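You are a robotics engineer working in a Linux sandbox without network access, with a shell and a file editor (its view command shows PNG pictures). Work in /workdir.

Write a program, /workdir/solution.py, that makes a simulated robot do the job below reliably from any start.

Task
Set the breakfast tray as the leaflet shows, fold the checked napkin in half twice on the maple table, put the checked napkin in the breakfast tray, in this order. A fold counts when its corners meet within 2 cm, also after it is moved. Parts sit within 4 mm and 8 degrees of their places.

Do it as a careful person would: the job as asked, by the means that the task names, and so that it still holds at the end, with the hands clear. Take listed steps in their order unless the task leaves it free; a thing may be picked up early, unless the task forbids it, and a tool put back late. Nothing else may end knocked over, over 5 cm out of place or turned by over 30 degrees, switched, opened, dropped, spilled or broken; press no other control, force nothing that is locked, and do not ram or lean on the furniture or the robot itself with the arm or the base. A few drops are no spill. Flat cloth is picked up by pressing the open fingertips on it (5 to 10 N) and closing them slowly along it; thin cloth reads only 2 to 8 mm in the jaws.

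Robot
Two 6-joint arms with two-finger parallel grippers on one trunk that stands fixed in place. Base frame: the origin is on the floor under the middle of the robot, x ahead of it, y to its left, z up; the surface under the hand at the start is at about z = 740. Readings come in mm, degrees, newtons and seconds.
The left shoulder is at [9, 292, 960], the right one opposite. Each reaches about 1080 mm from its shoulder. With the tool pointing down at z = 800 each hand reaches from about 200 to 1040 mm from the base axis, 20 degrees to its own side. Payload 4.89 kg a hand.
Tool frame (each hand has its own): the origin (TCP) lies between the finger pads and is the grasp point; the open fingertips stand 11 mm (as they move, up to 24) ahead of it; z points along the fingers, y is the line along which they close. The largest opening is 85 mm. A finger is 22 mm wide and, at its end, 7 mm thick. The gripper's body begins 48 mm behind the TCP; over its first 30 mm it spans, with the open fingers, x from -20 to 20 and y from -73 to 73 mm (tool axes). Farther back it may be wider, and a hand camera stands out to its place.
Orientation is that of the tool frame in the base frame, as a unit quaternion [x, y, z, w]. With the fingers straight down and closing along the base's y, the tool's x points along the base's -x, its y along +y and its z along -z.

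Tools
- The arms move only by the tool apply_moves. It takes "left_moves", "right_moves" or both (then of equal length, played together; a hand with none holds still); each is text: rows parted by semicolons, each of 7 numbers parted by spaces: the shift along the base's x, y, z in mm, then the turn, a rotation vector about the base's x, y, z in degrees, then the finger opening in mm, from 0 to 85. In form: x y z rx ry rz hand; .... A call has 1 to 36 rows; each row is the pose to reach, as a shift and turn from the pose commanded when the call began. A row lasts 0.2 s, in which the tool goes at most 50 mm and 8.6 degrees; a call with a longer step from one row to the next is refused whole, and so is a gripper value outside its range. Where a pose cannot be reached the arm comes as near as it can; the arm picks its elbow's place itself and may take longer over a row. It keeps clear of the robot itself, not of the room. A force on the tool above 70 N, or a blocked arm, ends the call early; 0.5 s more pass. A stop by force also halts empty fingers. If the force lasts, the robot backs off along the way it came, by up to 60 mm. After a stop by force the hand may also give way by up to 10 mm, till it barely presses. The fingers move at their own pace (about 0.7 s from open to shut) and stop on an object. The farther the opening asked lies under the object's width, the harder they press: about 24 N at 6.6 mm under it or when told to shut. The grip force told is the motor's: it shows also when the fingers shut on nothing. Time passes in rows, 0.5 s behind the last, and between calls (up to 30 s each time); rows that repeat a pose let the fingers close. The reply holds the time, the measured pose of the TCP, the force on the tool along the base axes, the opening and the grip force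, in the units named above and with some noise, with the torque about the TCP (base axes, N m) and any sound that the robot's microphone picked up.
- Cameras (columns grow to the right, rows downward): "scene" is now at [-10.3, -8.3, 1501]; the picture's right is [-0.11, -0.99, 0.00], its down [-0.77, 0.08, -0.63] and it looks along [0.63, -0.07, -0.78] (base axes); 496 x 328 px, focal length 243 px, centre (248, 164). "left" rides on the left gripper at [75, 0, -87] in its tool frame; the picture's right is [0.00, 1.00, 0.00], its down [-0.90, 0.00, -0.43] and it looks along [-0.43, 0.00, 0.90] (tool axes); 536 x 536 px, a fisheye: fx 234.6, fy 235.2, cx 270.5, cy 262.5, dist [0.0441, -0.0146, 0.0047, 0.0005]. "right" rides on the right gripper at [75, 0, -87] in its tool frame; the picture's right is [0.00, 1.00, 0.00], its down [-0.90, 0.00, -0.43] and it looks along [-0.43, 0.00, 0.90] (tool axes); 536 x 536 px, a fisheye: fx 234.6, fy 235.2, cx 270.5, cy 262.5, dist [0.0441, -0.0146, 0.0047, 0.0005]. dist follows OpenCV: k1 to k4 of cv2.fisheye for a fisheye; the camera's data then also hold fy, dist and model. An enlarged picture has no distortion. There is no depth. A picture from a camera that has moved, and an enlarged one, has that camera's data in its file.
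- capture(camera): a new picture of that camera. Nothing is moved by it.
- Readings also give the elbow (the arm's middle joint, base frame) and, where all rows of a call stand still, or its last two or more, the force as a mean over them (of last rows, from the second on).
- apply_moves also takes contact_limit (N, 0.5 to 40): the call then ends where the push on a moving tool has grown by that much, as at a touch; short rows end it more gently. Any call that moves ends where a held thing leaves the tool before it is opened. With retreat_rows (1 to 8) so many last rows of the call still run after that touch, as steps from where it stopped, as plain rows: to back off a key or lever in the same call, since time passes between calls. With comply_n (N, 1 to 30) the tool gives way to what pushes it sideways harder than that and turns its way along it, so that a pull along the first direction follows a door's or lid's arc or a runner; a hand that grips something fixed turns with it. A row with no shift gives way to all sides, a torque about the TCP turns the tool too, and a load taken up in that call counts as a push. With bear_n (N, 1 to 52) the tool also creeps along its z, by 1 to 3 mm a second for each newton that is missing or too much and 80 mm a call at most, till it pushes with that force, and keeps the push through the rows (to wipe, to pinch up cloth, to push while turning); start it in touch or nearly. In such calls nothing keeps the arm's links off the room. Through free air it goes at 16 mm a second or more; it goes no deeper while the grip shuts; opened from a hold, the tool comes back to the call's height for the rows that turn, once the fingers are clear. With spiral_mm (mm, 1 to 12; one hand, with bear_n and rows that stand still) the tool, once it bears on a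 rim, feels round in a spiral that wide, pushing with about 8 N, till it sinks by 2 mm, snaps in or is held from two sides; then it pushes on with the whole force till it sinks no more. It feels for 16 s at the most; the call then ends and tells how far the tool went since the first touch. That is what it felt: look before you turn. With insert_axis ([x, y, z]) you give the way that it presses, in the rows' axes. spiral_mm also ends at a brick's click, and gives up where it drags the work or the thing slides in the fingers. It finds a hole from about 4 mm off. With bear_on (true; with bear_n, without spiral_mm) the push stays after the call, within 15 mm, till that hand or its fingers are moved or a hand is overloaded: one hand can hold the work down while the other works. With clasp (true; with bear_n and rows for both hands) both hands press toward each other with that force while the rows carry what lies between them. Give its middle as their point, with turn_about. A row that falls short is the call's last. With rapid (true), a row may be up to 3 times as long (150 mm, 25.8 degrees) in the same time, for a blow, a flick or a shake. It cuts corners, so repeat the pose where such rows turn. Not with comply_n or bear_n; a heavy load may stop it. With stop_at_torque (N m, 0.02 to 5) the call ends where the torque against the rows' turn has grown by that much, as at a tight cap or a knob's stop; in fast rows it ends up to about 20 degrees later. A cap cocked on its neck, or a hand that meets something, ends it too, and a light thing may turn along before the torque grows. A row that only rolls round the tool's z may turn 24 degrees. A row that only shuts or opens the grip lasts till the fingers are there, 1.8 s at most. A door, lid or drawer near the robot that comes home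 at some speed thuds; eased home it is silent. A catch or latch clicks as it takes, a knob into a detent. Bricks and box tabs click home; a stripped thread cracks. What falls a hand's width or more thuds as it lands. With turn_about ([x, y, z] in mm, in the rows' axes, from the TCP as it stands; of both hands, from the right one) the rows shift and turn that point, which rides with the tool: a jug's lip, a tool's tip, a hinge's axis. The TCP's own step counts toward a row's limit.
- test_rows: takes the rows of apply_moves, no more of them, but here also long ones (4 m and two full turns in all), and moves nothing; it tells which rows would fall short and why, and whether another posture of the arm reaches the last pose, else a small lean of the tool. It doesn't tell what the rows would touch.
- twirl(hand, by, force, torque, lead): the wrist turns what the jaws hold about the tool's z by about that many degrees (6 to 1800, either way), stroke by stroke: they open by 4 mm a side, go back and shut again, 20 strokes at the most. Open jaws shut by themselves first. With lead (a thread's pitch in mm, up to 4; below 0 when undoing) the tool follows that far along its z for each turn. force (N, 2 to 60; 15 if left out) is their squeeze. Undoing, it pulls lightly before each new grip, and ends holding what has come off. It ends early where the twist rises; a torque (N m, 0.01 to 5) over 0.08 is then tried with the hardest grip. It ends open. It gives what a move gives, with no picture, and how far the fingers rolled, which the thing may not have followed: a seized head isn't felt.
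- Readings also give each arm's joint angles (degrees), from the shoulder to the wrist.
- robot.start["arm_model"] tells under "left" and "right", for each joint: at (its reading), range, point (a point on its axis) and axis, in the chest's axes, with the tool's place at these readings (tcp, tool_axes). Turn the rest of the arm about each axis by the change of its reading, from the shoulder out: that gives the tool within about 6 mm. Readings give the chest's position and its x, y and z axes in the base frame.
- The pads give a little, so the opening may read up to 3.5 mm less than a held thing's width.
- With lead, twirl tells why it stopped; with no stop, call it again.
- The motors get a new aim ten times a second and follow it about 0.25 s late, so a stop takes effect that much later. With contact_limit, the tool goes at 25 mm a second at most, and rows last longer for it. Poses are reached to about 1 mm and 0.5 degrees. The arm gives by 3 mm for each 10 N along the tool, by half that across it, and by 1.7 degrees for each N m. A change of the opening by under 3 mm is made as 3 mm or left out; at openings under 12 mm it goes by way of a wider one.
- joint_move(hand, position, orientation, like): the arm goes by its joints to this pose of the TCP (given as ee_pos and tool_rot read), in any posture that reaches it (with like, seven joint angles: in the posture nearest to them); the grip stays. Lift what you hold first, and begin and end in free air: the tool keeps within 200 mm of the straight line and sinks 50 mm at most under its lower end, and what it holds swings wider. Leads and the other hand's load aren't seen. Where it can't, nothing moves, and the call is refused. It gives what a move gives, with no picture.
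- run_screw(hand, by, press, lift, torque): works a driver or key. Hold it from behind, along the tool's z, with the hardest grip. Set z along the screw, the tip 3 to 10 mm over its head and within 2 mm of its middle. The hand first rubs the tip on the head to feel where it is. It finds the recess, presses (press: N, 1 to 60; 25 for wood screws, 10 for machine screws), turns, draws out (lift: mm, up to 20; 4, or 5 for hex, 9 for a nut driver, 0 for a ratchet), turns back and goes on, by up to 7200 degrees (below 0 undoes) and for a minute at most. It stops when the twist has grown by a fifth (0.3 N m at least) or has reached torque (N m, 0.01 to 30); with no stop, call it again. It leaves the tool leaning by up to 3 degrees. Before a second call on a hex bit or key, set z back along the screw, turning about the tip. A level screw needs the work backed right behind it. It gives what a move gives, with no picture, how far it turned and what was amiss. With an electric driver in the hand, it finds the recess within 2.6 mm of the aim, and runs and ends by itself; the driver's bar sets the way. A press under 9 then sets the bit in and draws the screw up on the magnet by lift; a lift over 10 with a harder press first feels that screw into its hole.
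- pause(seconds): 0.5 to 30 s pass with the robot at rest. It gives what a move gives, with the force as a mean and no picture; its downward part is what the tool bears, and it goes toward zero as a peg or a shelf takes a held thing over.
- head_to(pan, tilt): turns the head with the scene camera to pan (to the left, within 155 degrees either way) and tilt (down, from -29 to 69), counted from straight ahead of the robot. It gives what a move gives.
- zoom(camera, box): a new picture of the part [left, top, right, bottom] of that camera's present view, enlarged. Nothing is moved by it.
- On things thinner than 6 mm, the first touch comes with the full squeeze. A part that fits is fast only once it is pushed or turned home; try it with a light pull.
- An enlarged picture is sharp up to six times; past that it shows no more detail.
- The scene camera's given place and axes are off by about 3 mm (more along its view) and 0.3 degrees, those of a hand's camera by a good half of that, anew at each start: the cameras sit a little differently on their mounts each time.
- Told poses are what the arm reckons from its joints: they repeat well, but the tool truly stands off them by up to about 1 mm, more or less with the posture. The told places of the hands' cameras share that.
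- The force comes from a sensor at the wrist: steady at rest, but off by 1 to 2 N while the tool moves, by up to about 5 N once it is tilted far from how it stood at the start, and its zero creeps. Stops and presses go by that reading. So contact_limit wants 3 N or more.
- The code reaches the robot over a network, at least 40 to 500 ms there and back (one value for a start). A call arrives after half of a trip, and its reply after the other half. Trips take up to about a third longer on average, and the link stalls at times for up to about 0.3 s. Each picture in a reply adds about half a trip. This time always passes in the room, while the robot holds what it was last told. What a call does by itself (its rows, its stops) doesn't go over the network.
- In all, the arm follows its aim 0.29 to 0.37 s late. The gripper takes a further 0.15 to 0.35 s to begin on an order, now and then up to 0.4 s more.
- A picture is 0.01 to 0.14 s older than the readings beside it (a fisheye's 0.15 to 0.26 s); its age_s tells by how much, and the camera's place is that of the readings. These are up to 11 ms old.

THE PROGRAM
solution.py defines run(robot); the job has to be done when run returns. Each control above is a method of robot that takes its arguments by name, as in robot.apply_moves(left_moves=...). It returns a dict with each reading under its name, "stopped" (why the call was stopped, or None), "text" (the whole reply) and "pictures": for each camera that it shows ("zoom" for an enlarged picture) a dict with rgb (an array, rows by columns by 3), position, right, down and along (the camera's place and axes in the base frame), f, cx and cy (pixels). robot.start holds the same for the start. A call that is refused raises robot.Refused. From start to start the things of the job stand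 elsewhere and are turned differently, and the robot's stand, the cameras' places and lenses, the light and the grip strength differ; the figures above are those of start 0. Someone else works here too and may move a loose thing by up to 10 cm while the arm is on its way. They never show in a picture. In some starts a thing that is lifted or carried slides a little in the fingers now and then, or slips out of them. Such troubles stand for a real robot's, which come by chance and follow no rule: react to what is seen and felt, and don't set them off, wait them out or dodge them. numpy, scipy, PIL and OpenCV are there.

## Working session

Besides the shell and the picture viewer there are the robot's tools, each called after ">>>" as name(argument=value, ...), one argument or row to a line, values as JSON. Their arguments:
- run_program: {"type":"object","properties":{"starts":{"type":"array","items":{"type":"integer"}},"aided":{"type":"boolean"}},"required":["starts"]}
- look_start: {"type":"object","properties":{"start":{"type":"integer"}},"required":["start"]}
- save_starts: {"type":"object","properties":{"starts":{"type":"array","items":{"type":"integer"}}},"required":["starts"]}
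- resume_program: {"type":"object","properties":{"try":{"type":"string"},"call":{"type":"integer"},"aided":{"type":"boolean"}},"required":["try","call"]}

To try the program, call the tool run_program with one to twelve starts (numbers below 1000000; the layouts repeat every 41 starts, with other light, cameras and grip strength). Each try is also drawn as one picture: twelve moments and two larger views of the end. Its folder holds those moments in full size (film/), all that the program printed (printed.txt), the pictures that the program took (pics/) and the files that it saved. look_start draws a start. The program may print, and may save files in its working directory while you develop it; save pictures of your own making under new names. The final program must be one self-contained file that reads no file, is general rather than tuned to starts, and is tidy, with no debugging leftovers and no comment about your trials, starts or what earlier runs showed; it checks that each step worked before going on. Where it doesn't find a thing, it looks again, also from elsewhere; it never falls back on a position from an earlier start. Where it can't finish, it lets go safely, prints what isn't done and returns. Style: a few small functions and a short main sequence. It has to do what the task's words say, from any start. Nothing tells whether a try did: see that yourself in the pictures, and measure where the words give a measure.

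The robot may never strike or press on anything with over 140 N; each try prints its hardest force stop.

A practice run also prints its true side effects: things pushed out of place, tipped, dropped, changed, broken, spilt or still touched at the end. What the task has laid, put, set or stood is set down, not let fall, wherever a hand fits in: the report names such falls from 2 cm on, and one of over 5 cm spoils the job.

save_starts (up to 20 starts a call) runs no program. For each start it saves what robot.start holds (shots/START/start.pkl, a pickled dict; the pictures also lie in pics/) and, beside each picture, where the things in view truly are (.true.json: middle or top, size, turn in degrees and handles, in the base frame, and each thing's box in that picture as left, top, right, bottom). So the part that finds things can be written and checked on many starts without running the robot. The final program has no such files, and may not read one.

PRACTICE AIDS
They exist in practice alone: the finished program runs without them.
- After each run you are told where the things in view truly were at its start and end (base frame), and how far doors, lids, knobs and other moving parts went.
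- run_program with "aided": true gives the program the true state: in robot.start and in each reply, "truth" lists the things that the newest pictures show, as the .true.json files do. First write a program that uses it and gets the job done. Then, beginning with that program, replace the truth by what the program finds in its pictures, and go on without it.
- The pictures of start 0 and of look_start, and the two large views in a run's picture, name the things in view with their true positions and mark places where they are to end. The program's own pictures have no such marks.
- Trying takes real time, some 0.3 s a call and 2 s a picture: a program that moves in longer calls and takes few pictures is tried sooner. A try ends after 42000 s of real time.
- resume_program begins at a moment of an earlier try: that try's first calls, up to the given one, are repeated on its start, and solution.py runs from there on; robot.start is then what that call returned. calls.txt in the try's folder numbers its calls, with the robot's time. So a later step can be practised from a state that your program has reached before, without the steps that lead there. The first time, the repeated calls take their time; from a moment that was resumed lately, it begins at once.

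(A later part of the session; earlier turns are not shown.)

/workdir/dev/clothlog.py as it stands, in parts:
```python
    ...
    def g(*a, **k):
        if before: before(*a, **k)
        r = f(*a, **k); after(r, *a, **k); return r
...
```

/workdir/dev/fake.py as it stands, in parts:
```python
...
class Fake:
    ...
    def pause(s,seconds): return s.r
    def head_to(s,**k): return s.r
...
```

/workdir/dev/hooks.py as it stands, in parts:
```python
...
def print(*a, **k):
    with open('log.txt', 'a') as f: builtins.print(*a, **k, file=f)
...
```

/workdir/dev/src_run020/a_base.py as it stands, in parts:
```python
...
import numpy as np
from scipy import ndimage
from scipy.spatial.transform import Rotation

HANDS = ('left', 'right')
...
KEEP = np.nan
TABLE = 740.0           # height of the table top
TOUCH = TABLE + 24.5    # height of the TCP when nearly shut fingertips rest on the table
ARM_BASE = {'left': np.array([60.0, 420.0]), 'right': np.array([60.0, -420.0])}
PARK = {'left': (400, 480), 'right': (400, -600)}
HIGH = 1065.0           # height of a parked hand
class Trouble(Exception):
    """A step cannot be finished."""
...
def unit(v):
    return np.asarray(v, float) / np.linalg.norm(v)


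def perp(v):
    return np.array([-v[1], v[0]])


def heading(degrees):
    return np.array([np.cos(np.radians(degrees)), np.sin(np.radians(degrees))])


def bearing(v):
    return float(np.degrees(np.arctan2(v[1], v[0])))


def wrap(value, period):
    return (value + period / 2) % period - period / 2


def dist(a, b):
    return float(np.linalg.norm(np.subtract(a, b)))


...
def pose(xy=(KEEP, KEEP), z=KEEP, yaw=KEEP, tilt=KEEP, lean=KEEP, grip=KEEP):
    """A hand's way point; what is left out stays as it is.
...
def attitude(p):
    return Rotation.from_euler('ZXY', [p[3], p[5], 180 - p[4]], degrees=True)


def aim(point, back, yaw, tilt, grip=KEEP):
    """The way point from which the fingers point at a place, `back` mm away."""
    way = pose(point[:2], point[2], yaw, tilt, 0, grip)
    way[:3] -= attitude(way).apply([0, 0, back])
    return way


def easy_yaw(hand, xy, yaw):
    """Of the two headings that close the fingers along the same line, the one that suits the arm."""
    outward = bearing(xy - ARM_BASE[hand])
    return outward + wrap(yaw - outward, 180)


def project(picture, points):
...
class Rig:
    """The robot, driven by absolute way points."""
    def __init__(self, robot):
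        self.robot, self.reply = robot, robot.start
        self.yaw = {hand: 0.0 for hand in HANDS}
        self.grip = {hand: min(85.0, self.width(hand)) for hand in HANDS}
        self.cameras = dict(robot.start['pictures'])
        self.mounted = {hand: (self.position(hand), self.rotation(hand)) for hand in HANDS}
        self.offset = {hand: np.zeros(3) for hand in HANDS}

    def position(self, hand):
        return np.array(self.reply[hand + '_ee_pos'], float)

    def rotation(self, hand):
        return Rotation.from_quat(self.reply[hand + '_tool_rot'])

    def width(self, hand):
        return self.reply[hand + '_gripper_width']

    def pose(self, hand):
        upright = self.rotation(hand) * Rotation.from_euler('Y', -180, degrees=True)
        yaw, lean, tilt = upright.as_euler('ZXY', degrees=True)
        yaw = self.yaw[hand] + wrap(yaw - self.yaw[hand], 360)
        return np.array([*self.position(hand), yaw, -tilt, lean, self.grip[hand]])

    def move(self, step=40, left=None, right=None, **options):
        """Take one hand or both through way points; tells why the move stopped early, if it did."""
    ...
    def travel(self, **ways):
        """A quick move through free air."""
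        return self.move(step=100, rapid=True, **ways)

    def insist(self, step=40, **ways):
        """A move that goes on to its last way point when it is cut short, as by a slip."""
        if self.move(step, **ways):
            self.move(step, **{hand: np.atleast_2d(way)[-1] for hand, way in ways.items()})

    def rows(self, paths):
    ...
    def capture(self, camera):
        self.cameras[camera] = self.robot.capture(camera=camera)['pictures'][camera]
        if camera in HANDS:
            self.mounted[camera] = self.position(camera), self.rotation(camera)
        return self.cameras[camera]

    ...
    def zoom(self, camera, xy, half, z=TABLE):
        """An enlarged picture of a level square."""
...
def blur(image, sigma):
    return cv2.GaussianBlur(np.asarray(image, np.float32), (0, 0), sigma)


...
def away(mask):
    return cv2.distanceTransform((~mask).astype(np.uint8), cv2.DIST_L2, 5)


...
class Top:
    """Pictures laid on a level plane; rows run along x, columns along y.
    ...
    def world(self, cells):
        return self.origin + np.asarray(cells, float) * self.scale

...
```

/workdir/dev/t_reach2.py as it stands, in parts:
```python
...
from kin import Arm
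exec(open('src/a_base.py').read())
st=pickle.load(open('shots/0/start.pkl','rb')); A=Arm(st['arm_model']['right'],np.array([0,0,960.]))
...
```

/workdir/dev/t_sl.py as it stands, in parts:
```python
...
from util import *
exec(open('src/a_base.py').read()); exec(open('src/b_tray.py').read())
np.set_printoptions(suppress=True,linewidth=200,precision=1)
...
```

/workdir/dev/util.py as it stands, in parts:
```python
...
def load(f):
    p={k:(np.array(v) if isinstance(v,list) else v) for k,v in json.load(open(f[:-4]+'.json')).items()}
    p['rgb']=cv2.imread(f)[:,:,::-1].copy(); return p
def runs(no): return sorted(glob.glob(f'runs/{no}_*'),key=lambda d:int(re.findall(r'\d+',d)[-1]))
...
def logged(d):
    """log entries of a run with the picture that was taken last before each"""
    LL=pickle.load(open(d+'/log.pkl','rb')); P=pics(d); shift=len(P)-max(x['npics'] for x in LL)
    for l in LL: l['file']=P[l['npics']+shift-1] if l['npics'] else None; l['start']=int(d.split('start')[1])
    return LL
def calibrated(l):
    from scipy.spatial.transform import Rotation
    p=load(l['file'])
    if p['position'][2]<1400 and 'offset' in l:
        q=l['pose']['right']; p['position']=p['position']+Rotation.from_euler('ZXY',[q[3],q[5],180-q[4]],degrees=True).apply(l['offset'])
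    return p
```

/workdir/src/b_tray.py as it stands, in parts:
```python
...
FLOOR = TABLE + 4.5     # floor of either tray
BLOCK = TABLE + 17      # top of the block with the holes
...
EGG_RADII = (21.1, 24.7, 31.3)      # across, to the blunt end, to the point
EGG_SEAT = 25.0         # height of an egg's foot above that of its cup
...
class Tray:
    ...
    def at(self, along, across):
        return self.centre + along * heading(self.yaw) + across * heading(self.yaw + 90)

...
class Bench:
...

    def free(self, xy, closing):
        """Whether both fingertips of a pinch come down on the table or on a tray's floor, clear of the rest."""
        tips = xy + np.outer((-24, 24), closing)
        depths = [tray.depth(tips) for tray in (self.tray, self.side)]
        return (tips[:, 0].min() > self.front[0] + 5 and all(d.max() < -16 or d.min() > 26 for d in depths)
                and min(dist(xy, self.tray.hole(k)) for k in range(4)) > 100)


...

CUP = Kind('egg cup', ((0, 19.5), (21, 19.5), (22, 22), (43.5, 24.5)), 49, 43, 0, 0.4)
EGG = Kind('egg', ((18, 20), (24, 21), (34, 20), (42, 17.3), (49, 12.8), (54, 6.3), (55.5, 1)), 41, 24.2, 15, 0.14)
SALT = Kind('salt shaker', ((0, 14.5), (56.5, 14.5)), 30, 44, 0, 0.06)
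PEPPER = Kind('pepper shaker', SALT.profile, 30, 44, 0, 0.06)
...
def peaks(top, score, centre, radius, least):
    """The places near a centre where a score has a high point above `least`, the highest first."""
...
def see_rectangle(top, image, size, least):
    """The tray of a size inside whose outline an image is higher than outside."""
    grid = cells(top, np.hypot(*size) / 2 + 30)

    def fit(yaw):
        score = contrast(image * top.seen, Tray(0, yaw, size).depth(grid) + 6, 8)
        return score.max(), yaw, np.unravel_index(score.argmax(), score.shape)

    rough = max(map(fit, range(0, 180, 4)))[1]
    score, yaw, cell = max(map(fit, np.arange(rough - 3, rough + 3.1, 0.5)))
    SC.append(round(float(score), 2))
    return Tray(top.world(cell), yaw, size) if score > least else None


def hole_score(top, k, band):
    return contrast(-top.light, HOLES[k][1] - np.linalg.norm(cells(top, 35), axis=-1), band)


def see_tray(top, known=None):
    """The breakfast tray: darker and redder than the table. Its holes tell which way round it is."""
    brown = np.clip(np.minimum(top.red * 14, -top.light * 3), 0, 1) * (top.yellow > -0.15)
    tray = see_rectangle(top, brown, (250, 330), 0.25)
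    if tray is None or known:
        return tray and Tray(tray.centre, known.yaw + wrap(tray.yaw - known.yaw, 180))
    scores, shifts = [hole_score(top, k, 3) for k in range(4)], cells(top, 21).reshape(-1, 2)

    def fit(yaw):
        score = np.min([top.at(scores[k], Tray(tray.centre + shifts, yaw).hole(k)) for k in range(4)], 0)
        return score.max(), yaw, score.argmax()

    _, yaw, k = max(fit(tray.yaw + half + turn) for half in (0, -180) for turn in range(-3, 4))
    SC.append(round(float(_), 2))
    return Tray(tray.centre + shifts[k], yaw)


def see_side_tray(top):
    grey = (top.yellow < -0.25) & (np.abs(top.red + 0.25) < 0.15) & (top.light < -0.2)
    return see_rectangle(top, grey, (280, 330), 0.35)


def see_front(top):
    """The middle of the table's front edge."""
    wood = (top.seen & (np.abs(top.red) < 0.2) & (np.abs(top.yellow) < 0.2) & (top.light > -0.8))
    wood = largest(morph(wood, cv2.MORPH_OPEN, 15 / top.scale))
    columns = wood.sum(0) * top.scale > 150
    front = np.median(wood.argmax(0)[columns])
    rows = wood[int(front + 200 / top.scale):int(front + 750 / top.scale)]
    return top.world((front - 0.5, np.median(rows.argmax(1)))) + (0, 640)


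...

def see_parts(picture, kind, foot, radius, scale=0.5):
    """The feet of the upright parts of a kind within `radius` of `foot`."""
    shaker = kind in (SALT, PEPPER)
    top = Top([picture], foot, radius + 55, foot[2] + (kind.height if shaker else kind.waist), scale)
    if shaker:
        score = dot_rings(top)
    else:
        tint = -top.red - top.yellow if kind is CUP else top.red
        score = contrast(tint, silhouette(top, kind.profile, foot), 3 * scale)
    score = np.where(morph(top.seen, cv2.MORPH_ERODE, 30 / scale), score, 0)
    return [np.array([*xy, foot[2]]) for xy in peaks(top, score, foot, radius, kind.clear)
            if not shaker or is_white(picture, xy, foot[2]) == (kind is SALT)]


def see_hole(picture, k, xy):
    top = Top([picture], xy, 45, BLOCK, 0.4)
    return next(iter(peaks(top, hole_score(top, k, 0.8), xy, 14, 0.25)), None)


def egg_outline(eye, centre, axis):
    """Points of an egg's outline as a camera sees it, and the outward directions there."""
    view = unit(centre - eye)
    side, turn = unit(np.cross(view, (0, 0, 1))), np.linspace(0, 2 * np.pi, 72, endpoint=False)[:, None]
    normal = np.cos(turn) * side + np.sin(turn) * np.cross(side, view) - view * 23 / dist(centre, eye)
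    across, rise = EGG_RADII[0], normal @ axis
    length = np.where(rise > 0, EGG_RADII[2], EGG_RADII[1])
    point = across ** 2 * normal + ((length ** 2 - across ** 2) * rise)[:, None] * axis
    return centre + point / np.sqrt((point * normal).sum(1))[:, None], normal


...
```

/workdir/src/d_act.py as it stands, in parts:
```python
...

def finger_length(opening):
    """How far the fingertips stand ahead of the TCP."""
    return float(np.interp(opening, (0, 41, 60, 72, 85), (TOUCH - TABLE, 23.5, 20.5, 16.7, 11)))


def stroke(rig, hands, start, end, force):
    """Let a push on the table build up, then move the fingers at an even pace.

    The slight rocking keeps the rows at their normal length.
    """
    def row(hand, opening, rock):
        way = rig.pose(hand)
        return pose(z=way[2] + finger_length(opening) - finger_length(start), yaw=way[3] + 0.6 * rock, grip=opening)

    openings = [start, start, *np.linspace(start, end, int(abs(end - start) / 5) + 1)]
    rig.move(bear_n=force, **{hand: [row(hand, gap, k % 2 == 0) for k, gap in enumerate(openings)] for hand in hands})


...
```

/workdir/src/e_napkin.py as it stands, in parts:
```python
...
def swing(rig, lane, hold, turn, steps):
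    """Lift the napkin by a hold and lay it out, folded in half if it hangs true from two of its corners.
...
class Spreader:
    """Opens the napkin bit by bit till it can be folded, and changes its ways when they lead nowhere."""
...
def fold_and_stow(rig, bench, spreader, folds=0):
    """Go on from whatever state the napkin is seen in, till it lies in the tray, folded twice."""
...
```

View /workdir/view/a.png

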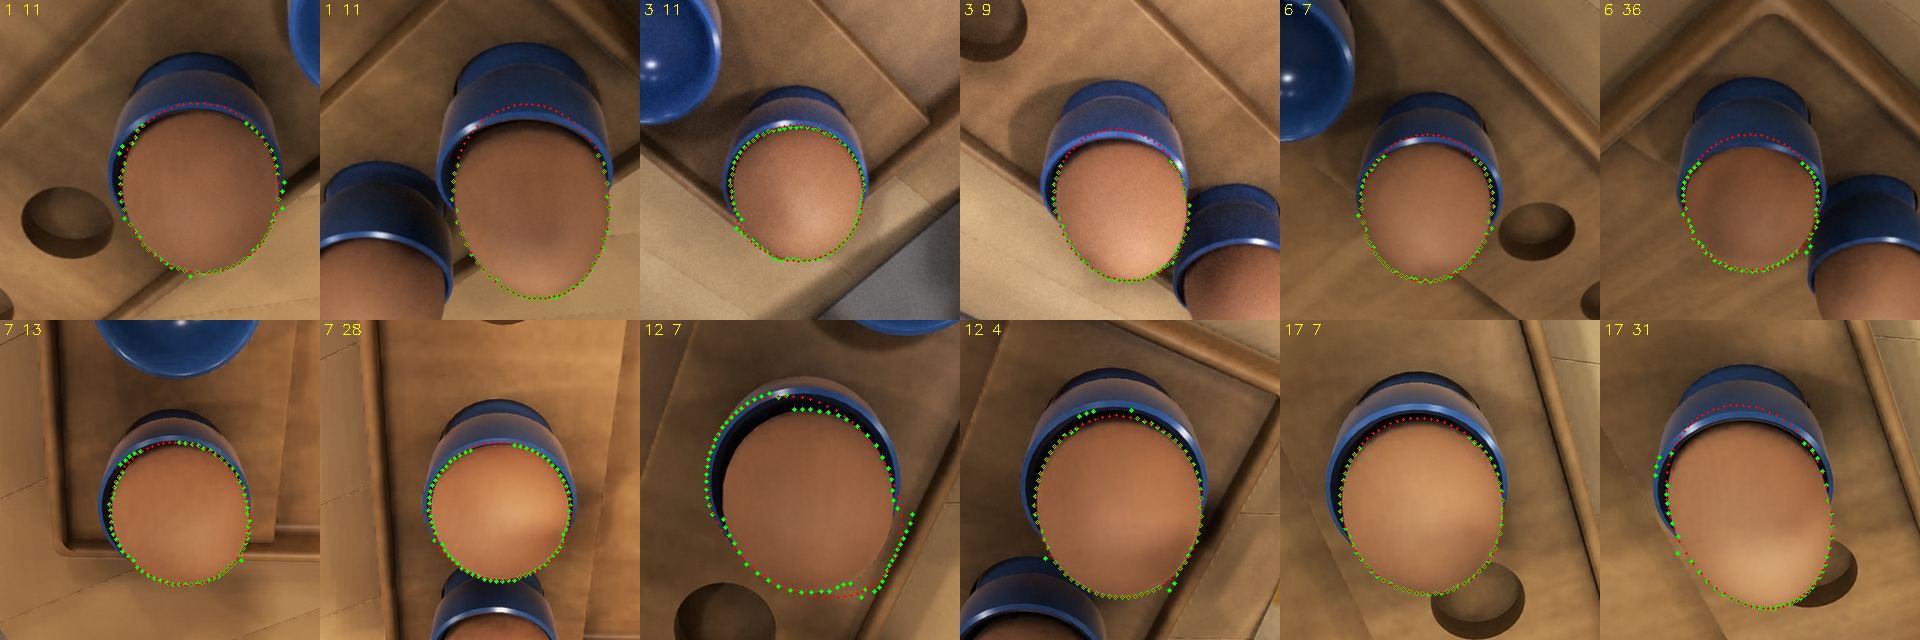

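```bash
cd /workdir; python - <<'E'
import re
s=open('src/b_tray.py').read()
s=s.replace("    SC.append(round(float(score), 2))\n","").replace("    SC.append(round(float(_), 2))\n","")
s=s.replace("return top.world((front - 0.5, np.median(rows.argmax(1)))) + (0, 640)","return top.world((front - 0.5, np.median(rows.argmax(1)))) + (10, 648)")
s=s.replace('''    """The middle of the table's front edge."""''','''    """The middle of the table's front edge; the wood that is seen begins with the front face below it."""''')
s=s.replace("49, 43, 0, 0.4)","49, 43, 0, 0.5)").replace("41, 24.2, 15, 0.14)","41, 24.2, 15, 0.14)")
s=s.replace('''def see_hole(picture, k, xy):
    top = Top([picture], xy, 45, BLOCK, 0.4)
    return next(iter(peaks(top, hole_score(top, k, 0.8), xy, 14, 0.25)), None)
''','''def see_hole(picture, k, xy, radius):
    top = Top([picture], xy, radius + 32, BLOCK, 0.4)
    return next(iter(peaks(top, hole_score(top, k, 0.8), xy, radius, 0.25)), None)
''')
i=s.index("def egg_outline")
s=s[:i]+'''def egg_outline(eye, centre, slant):
    """Points of an egg's outline as a camera sees it, and the outward directions there."""
    view, axis = unit(centre - eye), unit([*np.tan(np.radians(slant)), 1])
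    side, turn = unit(np.cross(view, (0, 0, 1))), np.linspace(0, 2 * np.pi, 90, endpoint=False)[:, None]
    normal = np.cos(turn) * side + np.sin(turn) * np.cross(side, view) - view * 23 / dist(centre, eye)
    across, rise = EGG_RADII[0], normal @ axis
    length = np.where(rise > 0, EGG_RADII[2], EGG_RADII[1])
    point = across ** 2 * normal + ((length ** 2 - across ** 2) * rise)[:, None] * axis
    return centre + point / np.sqrt((point * normal).sum(1))[:, None], normal


def first_edges(picture, points, normals, reach):
    """For lines that start inside a plain shape: how far from their points the shape ends, and whether it does."""
    level = np.log(blur(picture['rgb'], 1.2) + 8)
    tint = 2 * level - 1.65 * level.mean(2, keepdims=True)
    steps = np.arange(-reach - 0.5, reach + 0.6, 0.125)
    cells = project(picture, points[:, None] + steps[:, None] * normals[:, None]) - 0.5
    lines = cv2.remap(tint, *np.moveaxis(cells, -1, 0).astype(np.float32), cv2.INTER_LINEAR)
    slope = np.linalg.norm(lines[:, 8:] - lines[:, :-8], axis=2)
    edge = (slope == ndimage.maximum_filter1d(slope, 9)) & (slope > 0.06)
    return steps[edge.argmax(1) + 4], edge.any(1)


def see_egg(pictures, guess, rim):
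    """An egg's centre, and its slant from the upright in degrees along x and y, from its outline above a rim."""
    def outlines(state):
        return [egg_outline(picture['position'], centre, state[:2])
                for picture, centre in zip(pictures, state[2:].reshape(-1, 3))]

    def misfit(state):
        gaps = [((points - edges) * normals).sum(1)[valid] for (points, normals), (edges, valid) in zip(outlines(state), seen)]
        return np.concatenate([*gaps, 0.002 * state[:2], 0.03 * (state[2:] - start[2:])])

    state = start = np.r_[0, 0, np.tile(guess, len(pictures))]
    for reach, play in ((8, 2), (6, 1), (4, 0.4), (2, 0.15), (1, 0.08)):
        seen = []
        for picture, (points, normals) in zip(pictures, outlines(state)):
            offsets, found = first_edges(picture, points, normals, reach)
            seen.append((points + offsets[:, None] * normals, found & (points[:, 2] > rim + 1)))
        state = least_squares(misfit, state, loss='cauchy', f_scale=play).x
    if np.sum(np.abs(misfit(state)[:-len(state)]) < 0.2) < 25 * len(pictures):
        return None
    return state[2:].reshape(-1, 3).mean(0), state[:2]
'''
open('src/b_tray.py','w').write(s)
s=open('src/a_base.py').read()
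s=s.replace("from scipy import ndimage\n","from scipy import ndimage\nfrom scipy.optimize import least_squares\n")
open('src/a_base.py','w').write(s)
E
cat > dev/t_egg4.py <<'E'
import sys,time; sys.path.insert(0,'dev')
from util import *
exec(open('src/a_base.py').read()); exec(open('src/b_tray.py').read())
np.set_printoptions(suppress=True,linewidth=200,precision=1)
for d in runs('009'):
    L=logged(d)
    for i,l in enumerate(L):
        if l['tag'] in('part','result') and l['kind']=='egg':
            t=min([t for t in l['truth'] if t['name']=='boiled egg'],key=lambda t:dist(t['centre'][:2],l['point'][:2])); ring=l['tag']=='part'
            t0=time.process_time(); r=see_egg([calibrated(l)],np.r_[l['point'][:2],768.7 if ring else 793.7],762 if ring else 789)
            print(l['start'] if ring else ' cup',round(l['pose']['right'][4]),*((r[0]+3.3*unit([*np.tan(np.radians(r[1])),1])-t['centre'],r[1],np.hypot(*r[1]).round(1)) if r else [None]),'true',t['tilt'],end=' |' if ring else f' {time.process_time()-t0:.2f}\n')
E
python dev/t_egg4.py
```

```text
1 19 [ 0.6  0.3 -1.3] [-1.7  3.5] 3.9 true 3 | cup 19 [-1.   0.3  0.4] [-7.2  5.8] 9.3 true 11 0.16
1 29 [ 2.2  1.5 -2.2] [0.7 3.6] 3.7 true 3 | cup 29 [-0.  -0.6 -0.5] [12.4  7.4] 14.4 true 11 0.13
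3 15 [-0.7 -0.3  0.7] [-4.2  0.3] 4.2 true 3 | cup 15 [-1.9 -1.5  3. ] [-11.9  -0.5] 11.9 true 11 0.15
3 25 [ 1.5  1.1 -1.8] [-1.3  3.8] 4.0 true 3 | cup 26 [-1.4 -0.7  2. ] [-12.    5.5] 13.2 true 9 0.15
6 21 [-0.9  0.5 -0.6] [-2.4  3.3] 4.1 true 3 | cup 21 [-2.8 -0.5  2.2] [-2.9 -2.9] 4.1 true 7 0.15
6 32 [ 1.1  2.1 -2.1] [-2.3  1.4] 2.7 true 3 | cup 32 [-4.4 -2.1  2.9] [-24.7 -17.4] 30.2 true 36 0.15
7 9 [ 0.2  0.9 -0.6] [-4.   3.9] 5.6 true 3 | cup 8 [-0.1  0.8  0.4] [-0.8 14.5] 14.5 true 13 0.14
7 16 [-0.5  0.8 -0.8] [-1.8  2. ] 2.7 true 3 | cup 16 [-3.1  1.5  4.6] [-20.2  15.5] 25.4 true 28 0.16
12 0 [ 0.3  0.3 -1.2] [-0.8  5.4] 5.5 true 3 | cup 0 [-0.5  0.   1.7] [2.9 3.8] 4.7 true 7 0.13
12 9 [ 0.7  0.4 -1.1] [-2.2  2.9] 3.7 true 3 | cup 9 [-1.1  0.7  2.5] [-1.5  2.6] 3.1 true 4 0.13
17 9 [ 1.2  0.8 -2.3] [-3.9  3.7] 5.4 true 3 | cup 9 [ 0.3 -0.6 -1. ] [1.1 7.8] 7.9 true 7 0.13
17 18 [ 1.   1.  -2.3] [-2.4  1.4] 2.8 true 3 | cup 18 [ 0.8  0.2 -0.8] [25.7 24.5] 35.5 true 31 0.16
19 10 [-0.2 -0.4  0.8] [-4.2  3.8] 5.6 true 3 | cup 10 [-1.2 -0.3  1.9] [-6.5  6.8] 9.4 true 8 0.17
19 17 [-0.  -0.4 -0. ] [-1.6  2.5] 3.0 true 3 | cup 18 [-2.7 -0.2  2.1] [-8.8  9.3] 12.8 true 13 0.16
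23 11 [-0.1  0.4  1.9] [-4.1  3.1] 5.1 true 3 | cup 11 [-1.9  2.3  3.1] [5.5 4.5] 7.1 true 7 0.17
23 18 [0.2 0.6 0.5] [-1.7  1.7] 2.5 true 3 | cup 18 [-1.4  1.2  2.1] [24.  28.4] 37.2 true 36 0.18
25 2 [-0.5  1.  -0.3] [-0.9  4.8] 4.9 true 3 | cup 2 [-0.9  0.1  3.9] [-0.2  3.3] 3.3 true 7 0.15
25 11 [ 0.4  0.7 -0.5] [-2.4  2.6] 3.6 true 3 | cup 11 None true 85 0.23
28 16 [-1.3 -1.6  1.6] [-4.5  0.5] 4.5 true 3 | cup 16 [-2.9 -1.5  2.9] [-6.2  7.7] 9.9 true 10 0.16
28 25 [ 0.4 -0.9 -0.4] [-2.1  3.2] 3.8 true 3 | cup 25 [-3.8 -0.8  3.6] [-1.6  5.6] 5.8 true 5 0.17
30 21 [0.  1.1 0. ] [-2.2  2.4] 3.3 true 3 | cup 21 [-0.2  0.6 -0.3] [-3.   8.4] 8.9 true 10 0.15
30 29 [ 1.5  1.5 -1.6] [-0.6  3.2] 3.3 true 3 | cup 29 [-2.   0.5  0.8] [8.9 4.6] 10.0 true 8 0.16
38 12 [ 1.8 -0.4 -0.9] [-5.5  2.5] 6.1 true 3 | cup 12 [-0.7 -0.4  0.9] [-1.2  6.3] 6.4 true 7 0.12
38 23 [ 3.6  0.9 -2.9] [-1.   3.5] 3.6 true 3 | cup 23 [-2.8  0.1  0.5] [ 36.9 -16.1] 40.3 true 16 0.17
```

```bash
cd /workdir; cat > src/b2_set.py <<'E'


# ---------------------------------------------------------------- setting the tray

MIDDLE = np.array([740.0, -150.0])      # about the middle of the table
PATCHES = [(x, y) for x in (530, 930) for y in (-580, -180, 220)]
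LOOK = 150.0                # distance from which the hand looks at a part or a hole
RIM = FLOOR + CUP.height    # height of an egg cup's rim
SQUEEZE = 5.5               # the fingers are told to close this much beyond a part's width


def park(rig):
    rig.travel(**{hand: [pose(z=max(HIGH, rig.position(hand)[2])), pose(PARK[hand], HIGH, 0, 0, 0)] for hand in HANDS})


def survey(rig, pan=-10):
    """Enlarged pictures of the whole table, with the hands out of the way."""
    park(rig)
    rig.robot.head_to(pan=pan, tilt=50)
    rig.capture('scene')
    return [rig.zoom('scene', xy, 215) for xy in PATCHES]


def find_bench(rig):
    """The table's front edge and the two trays, and the pictures that show them."""
    for pan in (-10, -25, 5):
        pictures = survey(rig, pan)
        top = Top(pictures, MIDDLE, 700, TABLE + 10, 3.0)
        tray, side = see_tray(top), see_side_tray(top)
        if tray and side:
            return Bench(see_front(Top(pictures, MIDDLE, 700, TABLE, 3.0)), tray, side), pictures
    raise Trouble('the two trays are not to be seen')


def find_tray_again(rig, bench):
    for pan in (-10, -25):
        tray = see_tray(Top(survey(rig, pan), MIDDLE, 700, TABLE + 10, 3.0), bench.tray)
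        if tray:
            bench.tray = tray
            return
    raise Trouble('the breakfast tray is not to be seen')


def outward(xy):
    return bearing(xy[:2] - ARM_BASE['right'])


def stretch(xy):
    """How far the right arm has to reach for a place."""
    return dist(xy[:2], ARM_BASE['right'])


def glance(rig, point, half=70):
    rig.robot.pause(seconds=0.5)
    return rig.zoom('right', point, half, point[2])


def calibrate(rig, bench):
    """See one hole from two sides. That tells how the cameras sit on their mounts and where the tray truly is."""
    for _ in range(3):
        k = min(range(4), key=lambda k: stretch(bench.tray.hole(k)))
        hole, seen, turns = np.array([*bench.tray.hole(k), BLOCK]), [], []
        for turn in (60, -60):
            rig.travel(right=[pose(z=hole[2] + LOOK), aim(hole, LOOK, outward(hole) + turn, 0, 70)])
            seen.append(see_hole(glance(rig, hole), k, hole[:2], 30))
            turns.append(rig.rotation('right').as_matrix()[:2, :2])
        if all(xy is not None for xy in seen) and dist(*seen) < 11:
            rig.offset['right'][:2] = np.linalg.solve(turns[0] - turns[1], seen[1] - seen[0])
            rig.offset['scene'][:2] = seen[0] + turns[0] @ rig.offset['right'][:2] - hole[:2]
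            bench.tray.centre += rig.offset['scene'][:2]
            return
        find_tray_again(rig, bench)
    raise Trouble('the holes of the breakfast tray are not to be seen')


def find_part(rig, bench, kind, taken):
    """The foot of a part that is at none of the `taken` places: the nearest on the side tray, else one elsewhere."""
    def loose(picture, xy):
        feet = see_parts(picture, kind, np.array([*xy, FLOOR]), 250, 0.8, 1.0 if kind is CUP else 1.8)
        return [foot for foot in feet if all(dist(foot[:2], place) > 40 for place in taken)]

    feet = sorted(loose(rig.zoom('scene', bench.side.centre, 170, FLOOR + 30), bench.side.centre), key=stretch)
    feet = feet or [foot for picture, xy in zip(survey(rig), PATCHES) for foot in loose(picture, xy)]
    if not feet:
        raise Trouble(f'no loose {kind.name} is to be seen')
    return np.array([*feet[0][:2], bench.ground(feet[0][:2])])


def grips(rig, kind):
    return -3.5 < rig.width('right') - kind.width < 3


def pick_up(rig, kind, foot, yaw, tilt):
    """Grip the part that stands near a place; tells where its foot is, if the hand has it."""
    rig.travel(right=aim(foot + (0, 0, kind.waist), LOOK, yaw, tilt, kind.width + 24))
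    feet = see_parts(glance(rig, foot + (0, 0, kind.waist)), kind, foot, 32)
    if not feet:
        return None
    waist = feet[0] + (0, 0, kind.waist)
    rig.move(step=45, right=aim(waist, kind.ahead + 42, yaw, tilt))
    if not rig.move(contact_limit=6, right=aim(waist, kind.ahead, yaw, tilt)):
        rig.move(right=pose(grip=kind.width - SQUEEZE))
    if grips(rig, kind):
        return feet[0]
    withdraw(rig, kind.width + 24)
    return None


def backed(rig, distance):
    """The right hand's way point that far back along its fingers."""
    way = rig.pose('right')
    way[:3] -= attitude(way).apply([0, 0, distance])
    return way


def withdraw(rig, opening):
    rig.move(right=pose(grip=opening))
    rig.move(right=backed(rig, LOOK - 15))


def inward(way):
    """A way point drawn toward the robot, from where the hand passes in front of the leaflet."""
    return np.r_[way[:2] - 120 * heading(outward(way)), way[2:]]


def carry(rig, point, yaw, tilt):
    """Lift the held part and take it to where the hand looks at a place."""
    lift, hover = np.array([0, 0, 25, 0, 0, 0, 0]), aim(point, LOOK, yaw, tilt)
    first = [rig.pose('right') + lift, backed(rig, 90) + lift] if rig.position('right')[2] < 860 else []
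    rig.insist(step=45, right=[*first, inward(hover), hover])


def lower(rig, kind, foot, yaw, tilt):
    """Lower the held part to a place, feeling for the hole where it lands on the rim; tells whether it is down."""
    def above(height):
        return aim(foot + (0, 0, kind.waist + height), kind.ahead, yaw, tilt)

    rig.insist(step=45, right=[above(60), above(30)])
    rig.move(contact_limit=4, right=above(-12))
    if kind is not EGG and rig.position('right')[2] > above(4)[2]:
        rig.move(right=[pose(), pose()], bear_n=8, spiral_mm=6, insert_axis=[0, 0, -1])
    return rig.position('right')[2] < above(16 if kind is EGG else 9)[2]


def see_seat(rig, bench, kind, k, yaw, tilt):
    """Carry the held part over its hole; tells where its foot is to go, if the hole, or the cup in it, is seen."""
    point = np.array([*bench.tray.hole(k), RIM if kind is EGG else BLOCK])
    carry(rig, point, yaw, tilt)
    picture = glance(rig, point)
    if kind is EGG:
        return next((cup + (0, 0, EGG_SEAT) for cup in see_parts(picture, CUP, np.r_[point[:2], FLOOR], 18)), None)
    xy = see_hole(picture, k, point[:2], 18)
    return None if xy is None else np.array([*xy, FLOOR])


def look_at_egg(rig, centre):
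    pictures = []
    for turn in (-10, 70):
        rig.travel(right=[pose(z=max(rig.position('right')[2], 885)), aim(centre, 85, outward(centre) + turn, 30, 85)])
        pictures.append(glance(rig, centre, 45))
    rig.move(right=pose(z=910))
    return see_egg(pictures, centre, RIM)


def turn_egg(rig, centre, slant):
    """Grip an egg in its cup across its slant, and take back all of that but a little."""
    toward, angle = unit(slant), np.linalg.norm(slant) - 3
    swings = np.outer((-min(angle / 2, 5), angle - min(angle / 2, 5)), toward)
    ahead = heading(outward(centre))
    swings += ahead * max(0.0, (stretch(centre) - 912) / 4.4 - (swings @ ahead).min())
    yaw = outward(centre) + 30 + wrap(bearing(toward) - outward(centre) - 30, 180)

    def around(swing, height, grip=KEEP):
        tilt, lean = swing @ heading(yaw), swing @ heading(yaw + 90)
        dip = np.radians(11 * abs(tilt) + 24 * abs(lean))
        depth = centre[2] - RIM - 0.8 - dip
        return aim(centre + (0, 0, height + max(0.0, 1.5 - depth)), 23.5 - max(depth, 1.5), yaw, tilt, grip, lean)

    rig.travel(right=around(swings[0], 90, EGG.width + 9))
    rig.move(step=35, right=around(swings[0], 25))
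    rig.move(contact_limit=4, right=around(swings[0], 0))
    rig.move(right=pose(grip=EGG.width - SQUEEZE))
    if grips(rig, EGG):
        start = rig.pose('right')
        turned = Rotation.from_rotvec([*(-angle * perp(toward)), 0], degrees=True)
        end = np.r_[centre + turned.apply(start[:3] - centre), yaw, start[4:6] + around(swings[1], 0)[4:6] - around(swings[0], 0)[4:6], KEEP]
        lift = np.array([0, 0, 2 + angle / 5, 0, 0, 0, 0])
        rig.move(right=[start + lift, end + lift])
        rig.move(step=3, contact_limit=3, right=end)
    rig.move(right=pose(grip=EGG.width + 9))
    rig.move(right=backed(rig, 70))


def straighten(rig, foot):
    """An egg that is let go rolls against its cup's wall. Turn it till it leans there nearly upright."""
    centre = foot + (0, 0, EGG.waist)
    for _ in range(6):
        seen = look_at_egg(rig, centre)
        if seen is None:
            return False
        if np.linalg.norm(seen[1]) < 6:
            return True
        turn_egg(rig, np.r_[seen[0][:2], centre[2]], seen[1])
    raise Trouble('an egg does not stay upright in its cup')


def set_part(rig, bench, kind, k, taken):
    """Put a part of a kind in hole `k`, or in the cup there, and see that it sits."""
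    for skew in (0, 0, 0, 35, -35, 70, 0):
        foot = find_part(rig, bench, kind, taken)
        tilt = float(np.clip((max(stretch(foot), stretch(bench.tray.hole(k)) + 10) - 875) / 4.6, 0, 33))
        pick_yaw = outward(foot) + skew * (1 - tilt / 40)
        foot = pick_up(rig, kind, foot, pick_yaw, tilt)
        if foot is None:
            rig.travel(right=pose(bench.lane + (150, -250), 950))
            continue
        for again in (True, False):
            row = easy_yaw('right', bench.tray.hole(k), bench.tray.yaw)
            yaw = float(np.clip(outward(bench.tray.hole(k)), row - 45, row + 45))
            seat = see_seat(rig, bench, kind, k, yaw, tilt)
            if seat is not None or not grips(rig, kind) or not again:
                break
            find_tray_again(rig, bench)
        if not grips(rig, kind):
            continue
        if seat is None or not lower(rig, kind, seat, yaw, tilt):
            carry(rig, foot + (0, 0, kind.waist), pick_yaw, tilt)
            lower(rig, kind, foot, pick_yaw, tilt)
            seat = None
        withdraw(rig, kind.width + 10)
        sits = seat is not None and (straighten(rig, seat) if kind is EGG else
                                     see_parts(glance(rig, seat + (0, 0, kind.waist)), kind, seat, 5))
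        rig.travel(right=inward(rig.pose('right')))
        if sits:
            bench.tray.centre += (seat[:2] - bench.tray.hole(k)) / 2
            return
    raise Trouble(f'a {kind.name} is not in its place')


def set_tray(rig, bench):
    """As on the leaflet: a cup in each wide hole, an egg in each cup, then the salt, and the pepper at the end."""
    calibrate(rig, bench)
    wide = sorted((0, 1), key=lambda k: -stretch(bench.tray.hole(k)))
    for kind, k in [*((kind, k) for kind in (CUP, EGG) for k in wide), (SALT, 2), (PEPPER, 3)]:
        set_part(rig, bench, kind, k, [bench.tray.hole(i) for i in range(4)])
E
python - <<'E'
s=open('/workdir/src/a_base.py').read()
s=s.replace('''def aim(point, back, yaw, tilt, grip=KEEP):
    """The way point from which the fingers point at a place, `back` mm away."""
    way = pose(point[:2], point[2], yaw, tilt, 0, grip)''','''def aim(point, back, yaw, tilt, grip=KEEP, lean=0.0):
    """The way point from which the fingers point at a place, `back` mm away."""
    way = pose(point[:2], point[2], yaw, tilt, lean, grip)''')
s=s.replace("self.offset = {hand: np.zeros(3) for hand in HANDS}","self.offset = {camera: np.zeros(3) for camera in (*HANDS, 'scene')}")
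s=s.replace('''        if camera in HANDS:
            picture['position'] = picture['position'] + self.rotation(camera).apply(self.offset[camera])
        return picture''','''        offset = self.offset[camera]
        picture['position'] = picture['position'] + (self.rotation(camera).apply(offset) if camera in HANDS else offset)
        return picture''')
open('/workdir/src/a_base.py','w').write(s)
s=open('/workdir/src/b_tray.py').read()
s=s.replace('''    def free(self, xy, closing):''','''    def ground(self, xy):
        return FLOOR if max(self.tray.depth(xy), self.side.depth(xy)) > 0 else TABLE

    def free(self, xy, closing):''')
s=s.replace("def see_parts(picture, kind, foot, radius, scale=0.5):","def see_parts(picture, kind, foot, radius, scale=0.5, doubt=1.0):")
s=s.replace("peaks(top, score, foot, radius, kind.clear)","peaks(top, score, foot, radius, kind.clear * doubt)")
open('/workdir/src/b_tray.py','w').write(s)
E
cat > dev/t_scene2.py <<'E'
import sys,time; sys.path.insert(0,'dev')
from util import *
exec(open('src/a_base.py').read()); exec(open('src/b_tray.py').read()); exec(open('src/b2_set.py').read())
np.set_printoptions(suppress=True,linewidth=200,precision=0)
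_peaks=peaks; S=[]
def peaks(top,score,centre,radius,least):
    f=_peaks(top,score,centre,radius,least*0.3); S[:]=[(x,float(top.at(score,x))) for x in f]; return [x for x,s in S if s>least]
NAME={'egg cup':CUP,'boiled egg':EGG,'small salt shaker':SALT}
for d in runs('009'):
    L=logged(d); P=[load(l['file']) for l in L if l['tag']=='survey']; T=L[0]['truth']; get=lambda n,key='centre':[t for t in T if t['name']==n and key in t]
    sd=see_side_tray(Top(P,MIDDLE,700,750,3.0)); g=[t for t in json.load(open(f"shots/{L[0]['start']}/pics/000_scene.true.json"))['things'] if t['name']=='grey side tray']
    print(L[0]['start'],g and (sd.centre-g[0]['centre'][:2],round(wrap(sd.yaw-g[0]['yaw'],180))),end=' ')
    for n,k in NAME.items():
        same=[t['centre'][:2] for t in (get(n) if k in (CUP,EGG) else get('small salt shaker')+get('small pepper shaker'))]; A=[]; t0=time.process_time()
        for p,xy in zip(P,PATCHES): see_parts(p,k,np.r_[xy,FLOOR],250,0.8); A+=S
        good=[max([s for x,s in A if dist(x,q)<25]+[0]) for q in same]; bad=max([(s,x.round().tolist()) for x,s in A if min(dist(x,q) for q in same)>=25]+[(0,0)])
        print(f'|{n[6:10]} {min(good):.2f}/{bad[0]:.2f} {bad[1]} {time.process_time()-t0:.1f}s',end='')
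    print()
E
python dev/t_scene2.py
```

```text
1 (array([ 4., -1.]), 0) |p 0.57/0.39 [846.0, 111.0] 1.7s| egg 0.34/0.19 [720.0, 185.0] 1.6s|salt 0.10/0.04 [303.0, -594.0] 3.1s
3 (array([-10.,  -1.]), 0) |p 0.56/0.39 [832.0, 97.0] 1.2s| egg 0.34/0.19 [694.0, 163.0] 1.2s|salt 0.12/0.02 [567.0, 105.0] 2.7s
6 (array([ 3., -5.]), 1) |p 0.60/0.30 [861.0, 111.0] 1.2s| egg 0.34/0.19 [715.0, 186.0] 1.2s|salt 0.17/0.08 [1027.0, -253.0] 3.2s
7 (array([ 6., -8.]), 0) |p 0.47/0.25 [1029.0, -360.0] 1.5s| egg 0.26/0.24 [317.0, -127.0] 1.6s|salt 0.00/0.23 [306.0, -193.0] 2.6s
12 (array([-2.,  1.]), 0) |p 0.00/0.26 [826.0, 63.0] 1.1s| egg 0.24/0.17 [698.0, 59.0] 1.2s|salt 0.13/0.02 [718.0, -306.0] 2.5s
17 (array([6., 2.]), 0) |p 0.00/0.33 [855.0, 31.0] 1.2s| egg 0.31/0.21 [718.0, 95.0] 1.2s|salt 0.09/0.05 [1034.0, -358.0] 2.6s
19 (array([6., 4.]), 0) |p 0.00/0.33 [861.0, 42.0] 1.2s| egg 0.34/0.20 [720.0, 95.0] 1.2s|salt 0.15/0.04 [283.0, -613.0] 3.0s
23 [] |p 0.44/0.26 [882.0, 50.0] 1.6s| egg 0.26/0.18 [313.0, -93.0] 1.1s|salt 0.00/0.13 [302.0, -159.0] 2.4s
25 [] |p 0.00/0.27 [845.0, 55.0] 1.1s| egg 0.25/0.16 [697.0, 287.0] 1.2s|salt 0.27/0.05 [581.0, 76.0] 2.9s
28 (array([0., 4.]), 0) |p 0.51/0.33 [885.0, 32.0] 1.3s| egg 0.30/0.21 [753.0, 99.0] 1.2s|salt 0.00/0.26 [304.0, -133.0] 2.7s
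30 (array([-2.,  3.]), 0) |p 0.50/0.30 [899.0, 45.0] 1.2s| egg 0.29/0.20 [767.0, 111.0] 1.2s|salt 0.00/0.13 [304.0, -134.0] 2.6s
38 (array([13., -1.]), 0) |p 0.57/0.34 [853.0, 63.0] 1.7s| egg 0.34/0.19 [719.0, 143.0] 1.7s|salt 0.09/0.04 [339.0, -712.0] 3.7s
```

```bash
cd /workdir; python - <<'E'
s=open('/workdir/src/b_tray.py').read()
s=s.replace(", scale=0.5, doubt=1.0):",", scale=0.5):").replace("kind.clear * doubt)","kind.clear)").replace("49, 43, 0, 0.5)","49, 43, 0, 0.4)").replace("41, 24.2, 15, 0.14)","41, 24.2, 15, 0.17)")
open('/workdir/src/b_tray.py','w').write(s)
s=open('/workdir/src/b2_set.py').read()
a,b=s.index("def find_part"),s.index("def grips")
s=s[:a]+'''def find_part(rig, bench, kind, count, barren):
    """The foot of the nearest of `count` loose parts of a kind, away from the `barren` places.

    It is looked for on the side tray first, then all over the table.
    """
    elsewhere = [bench.front + (x, y) for y in (0, -250, 250, -500, 500) for x in (370, 130, 610)]
    for k, xy in enumerate([bench.side.centre] * 2 + elsewhere):
        if k == 1:
            park(rig)
        feet = see_parts(rig.zoom('scene', xy, 160, FLOOR + 30), kind, np.array([*xy, FLOOR]), 190, 0.8)
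        feet = [foot[:2] for foot in feet if foot[0] > bench.front[0] + 20 and all(dist(foot[:2], p) > 35 for p in barren)]
        if feet:
            xy = min(feet[:count], key=stretch)
            return np.array([*xy, bench.ground(xy)])
    raise Trouble(f'no loose {kind.name} is to be seen')


'''+s[b:]
a=s.index("def set_part")
s=s[:a]+'''def put_in(rig, bench, kind, k, tilt):
    """Lower the held part into hole `k`, or into the cup there; tells where its foot is, if it went in."""
    for again in (False, True):
        if again:
            find_tray_again(rig, bench)
        row = easy_yaw('right', bench.tray.hole(k), bench.tray.yaw)
        yaw = float(np.clip(outward(bench.tray.hole(k)), row - 45, row + 45))
        seat = see_seat(rig, bench, kind, k, yaw, tilt)
        if not grips(rig, kind):
            break
        if seat is not None:
            return seat if lower(rig, kind, seat, yaw, tilt) else None
    return None


def set_part(rig, bench, kind, k, count):
    """Put one of `count` loose parts of a kind in its place and see that it sits there."""
    barren = [bench.tray.hole(i) for i in range(4)]
    for skew in (0, 0, 0, 35, -35, 70, 0):
        guess = find_part(rig, bench, kind, count, barren)
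        tilt = float(np.clip((max(stretch(guess), stretch(bench.tray.hole(k)) + 10) - 875) / 4.6, 0, 33))
        yaw = outward(guess) + skew * (1 - tilt / 40)
        rig.travel(right=aim(guess + (0, 0, kind.waist), LOOK, yaw, tilt, kind.width + 24))
        feet = see_parts(glance(rig, guess + (0, 0, kind.waist)), kind, guess, 32)
        if not feet:
            barren.append(guess[:2])
        seat = put_in(rig, bench, kind, k, tilt) if feet and pick_up(rig, kind, feet[0], yaw, tilt) else None
        if seat is None and grips(rig, kind):
            carry(rig, feet[0] + (0, 0, kind.waist), yaw, tilt)
            lower(rig, kind, feet[0], yaw, tilt)
        withdraw(rig, kind.width + 10)
        if seat is not None and sits(rig, kind, seat):
            bench.tray.centre += (seat[:2] - bench.tray.hole(k)) / 2
            return rig.travel(right=inward(rig.pose('right')))
        park(rig)
    raise Trouble(f'a {kind.name} is not in its place')


def set_tray(rig, bench):
    """As on the leaflet: a cup in each wide hole, an egg in each cup, then the salt, and the pepper at the end."""
    calibrate(rig, bench)
    far, near = sorted((0, 1), key=lambda k: -stretch(bench.tray.hole(k)))
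    for kind, k, count in ((CUP, far, 2), (CUP, near, 1), (EGG, far, 2), (EGG, near, 1), (SALT, 2, 1), (PEPPER, 3, 1)):
        set_part(rig, bench, kind, k, count)
'''
a,b=s.index("def pick_up"),s.index("def backed")
s=s[:a]+'''def pick_up(rig, kind, foot, yaw, tilt):
    waist = foot + (0, 0, kind.waist)
    rig.move(step=45, right=aim(waist, kind.ahead + 42, yaw, tilt))
    if not rig.move(contact_limit=6, right=aim(waist, kind.ahead, yaw, tilt)):
        rig.move(right=pose(grip=kind.width - SQUEEZE))
    return grips(rig, kind)


'''+s[b:]
s=s.replace('''def grips(rig, kind):
    return -3.5 < rig.width('right') - kind.width < 3''','''def grips(rig, kind):
    return rig.grip['right'] < kind.width - 3.5 < rig.width('right') < kind.width + 3''')
a,b=s.index("def straighten"),s.index("def put_in")
s=s[:a]+'''def sits(rig, kind, foot):
    """Whether a part is seen at its place. An egg rolls against its cup's wall, and is turned till it is upright."""
    waist = foot + (0, 0, kind.waist)
    if kind is not EGG:
        return bool(see_parts(glance(rig, waist), kind, foot, 5))
    for _ in range(6):
        seen = look_at_egg(rig, waist)
        if seen is None or np.linalg.norm(seen[1]) < 6:
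            return seen is not None
        turn_egg(rig, np.r_[seen[0][:2], waist[2]], seen[1])
    raise Trouble('an egg does not stay upright in its cup')


'''+s[b:]
open('/workdir/src/b2_set.py','w').write(s)
E
sed -n '/^def turn_egg/,/^def sits/p' src/b2_set.py
```

```text
def turn_egg(rig, centre, slant):
    """Grip an egg in its cup across its slant, and take back all of that but a little."""
    toward, angle = unit(slant), np.linalg.norm(slant) - 3
    swings = np.outer((-min(angle / 2, 5), angle - min(angle / 2, 5)), toward)
    ahead = heading(outward(centre))
    swings += ahead * max(0.0, (stretch(centre) - 912) / 4.4 - (swings @ ahead).min())
    yaw = outward(centre) + 30 + wrap(bearing(toward) - outward(centre) - 30, 180)

    def around(swing, height, grip=KEEP):
        tilt, lean = swing @ heading(yaw), swing @ heading(yaw + 90)
        dip = np.radians(11 * abs(tilt) + 24 * abs(lean))
        depth = centre[2] - RIM - 0.8 - dip
        return aim(centre + (0, 0, height + max(0.0, 1.5 - depth)), 23.5 - max(depth, 1.5), yaw, tilt, grip, lean)

    rig.travel(right=around(swings[0], 90, EGG.width + 9))
    rig.move(step=35, right=around(swings[0], 25))
    rig.move(contact_limit=4, right=around(swings[0], 0))
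    rig.move(right=pose(grip=EGG.width - SQUEEZE))
    if grips(rig, EGG):
        start = rig.pose('right')
        turned = Rotation.from_rotvec([*(-angle * perp(toward)), 0], degrees=True)
        end = np.r_[centre + turned.apply(start[:3] - centre), yaw, start[4:6] + around(swings[1], 0)[4:6] - around(swings[0], 0)[4:6], KEEP]
        lift = np.array([0, 0, 2 + angle / 5, 0, 0, 0, 0])
        rig.move(right=[start + lift, end + lift])
        rig.move(step=3, contact_limit=3, right=end)
    rig.move(right=pose(grip=EGG.width + 9))
    rig.move(right=backed(rig, 70))


def sits(rig, kind, foot):
```

```bash
cd /workdir; python - <<'E'
s=open('/workdir/src/b2_set.py').read()
a,b=s.index("def turn_egg"),s.index("def sits")
s=s[:a]+'''def turn_egg(rig, centre, slant):
    """Grip an egg just above its cup's rim and take back all but a little of its slant."""
    angle, out = np.linalg.norm(slant) - 3, outward(centre)
    yaw = out + 30 + wrap(bearing(slant) - out - 30, 180)
    swings = np.outer(np.array([0, angle]) - min(angle / 2, 5), unit(slant))
    swings += heading(out) * max(0.0, (stretch(centre) - 912) / 4.4 - (swings @ heading(out)).min())
    before, after = swings @ np.transpose([heading(yaw), heading(yaw + 90)])
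    depth = max(1.5, centre[2] - RIM - 0.8 - np.radians(np.abs(before)) @ (11, 24))

    def around(swing, height, grip=KEEP):
        return aim(centre + (0, 0, height), finger_length(EGG.width) - depth, yaw, swing[0], grip, swing[1])

    rig.travel(right=around(before, 90, EGG.width + 9))
    rig.move(step=35, right=around(before, 25))
    rig.move(contact_limit=4, right=around(before, 0))
    rig.move(right=pose(grip=EGG.width - SQUEEZE))
    if grips(rig, EGG):
        rig.move(right=[around(before, 1.5 + angle / 5), around(after, 1.5 + angle / 5)])
        rig.move(step=3, contact_limit=3, right=around(after, 0))
    rig.move(right=pose(grip=EGG.width + 9))
    rig.move(right=backed(rig, 70))


'''+s[b:]
open('/workdir/src/b2_set.py','w').write(s)
s=open('/workdir/src/d_act.py').read()
a,b=s.index("def finger_length"),s.index("def stroke")
f=s[a:b]; s=s[:a]+s[b:]
open('/workdir/src/d_act.py','w').write(s)
s=open('/workdir/src/a_base.py').read()
s=s.replace("def easy_yaw",f+"def easy_yaw")
open('/workdir/src/a_base.py','w').write(s)
E
cat > dev/mk.sh <<'E'
#!/bin/sh
# usage: mk.sh extra files...   (development build with logging hooks)
cd /workdir; cat src/a_base.py src/b_tray.py src/b2_set.py src/c_see.py src/d_act.py src/e_napkin.py src/f_main.py dev/dbg.py dev/hooks.py "$@" > solution.py; python -m py_compile solution.py
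E
cat > src/f_main.py <<'E'


# ---------------------------------------------------------------- the job

def let_go_safely(rig):
    """Lower what the hands still hold till it touches, let go of it and draw the hands back."""
    for hand in HANDS:
        if rig.width(hand) > rig.grip[hand] + 0.8:
            rig.move(contact_limit=4, **{hand: pose(z=TOUCH)})
            rig.move(**{hand: pose(grip=rig.width(hand) + 25)})
    park(rig)


def run(robot):
    rig, steps = Rig(robot), ['set the breakfast tray', 'fold the napkin twice', 'put the napkin in the tray']
    try:
        bench, pictures = find_bench(rig)
        spreader = Spreader(rig, bench)
        clear_heap(rig, spreader, pictures)
        set_tray(rig, bench)
        steps.pop(0)
        fold_and_stow(rig, bench, spreader)
        park(rig)
    except (Trouble, robot.Refused) as trouble:
        let_go_safely(rig)
        print(f'Stopped, as {trouble}. Not done: {", ".join(steps)}.')
E
cat dev/dbg.py; grep -n "MIDDLE\|survey" src/*.py
```

```text
def draw(c, N=None, pts=(), name='', top=None):
    top = top or c.top
    im = top.rgb.astype(np.uint8).copy()
    px = lambda q: tuple(int(round(v)) for v in ((np.asarray(q[:2]) - top.origin) / top.scale)[::-1])
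    if c is not None:
        cv2.drawContours(im, cv2.findContours(c.mask.astype(np.uint8), 0, 1)[0], -1, (0, 0, 255), 1)
        for h in c.hems:
            cv2.line(im, px(h.start), px(h.end), (0, 200, 0), 2)
            for q in (h.first_corner, h.last_corner):
                if q is not None: cv2.circle(im, px(q.tip), 7, (255, 0, 255), 2)
    for q in (N['own_corners'] if N else []): cv2.circle(im, px(q), 3, (255, 0, 0), -1)
    for q in pts: cv2.drawMarker(im, px(q), (0, 0, 0), 0, 14, 2)
    im = im[::-1, ::-1].copy(); cv2.putText(im, name, (3, 18), 0, 0.6, (0, 0, 255), 2); return im
src/b2_set.py:5:MIDDLE = np.array([740.0, -150.0])      # about the middle of the table
src/b2_set.py:16:def survey(rig, pan=-10):
src/b2_set.py:27:        pictures = survey(rig, pan)
src/b2_set.py:28:        top = Top(pictures, MIDDLE, 700, TABLE + 10, 3.0)
src/b2_set.py:31:            return Bench(see_front(Top(pictures, MIDDLE, 700, TABLE, 3.0)), tray, side), pictures
src/b2_set.py:37:        tray = see_tray(Top(survey(rig, pan), MIDDLE, 700, TABLE + 10, 3.0), bench.tray)
src/e_napkin.py:11:        cloth = cloth or see_cloth(survey(rig), MIDDLE, 700, scale=2.0)
```

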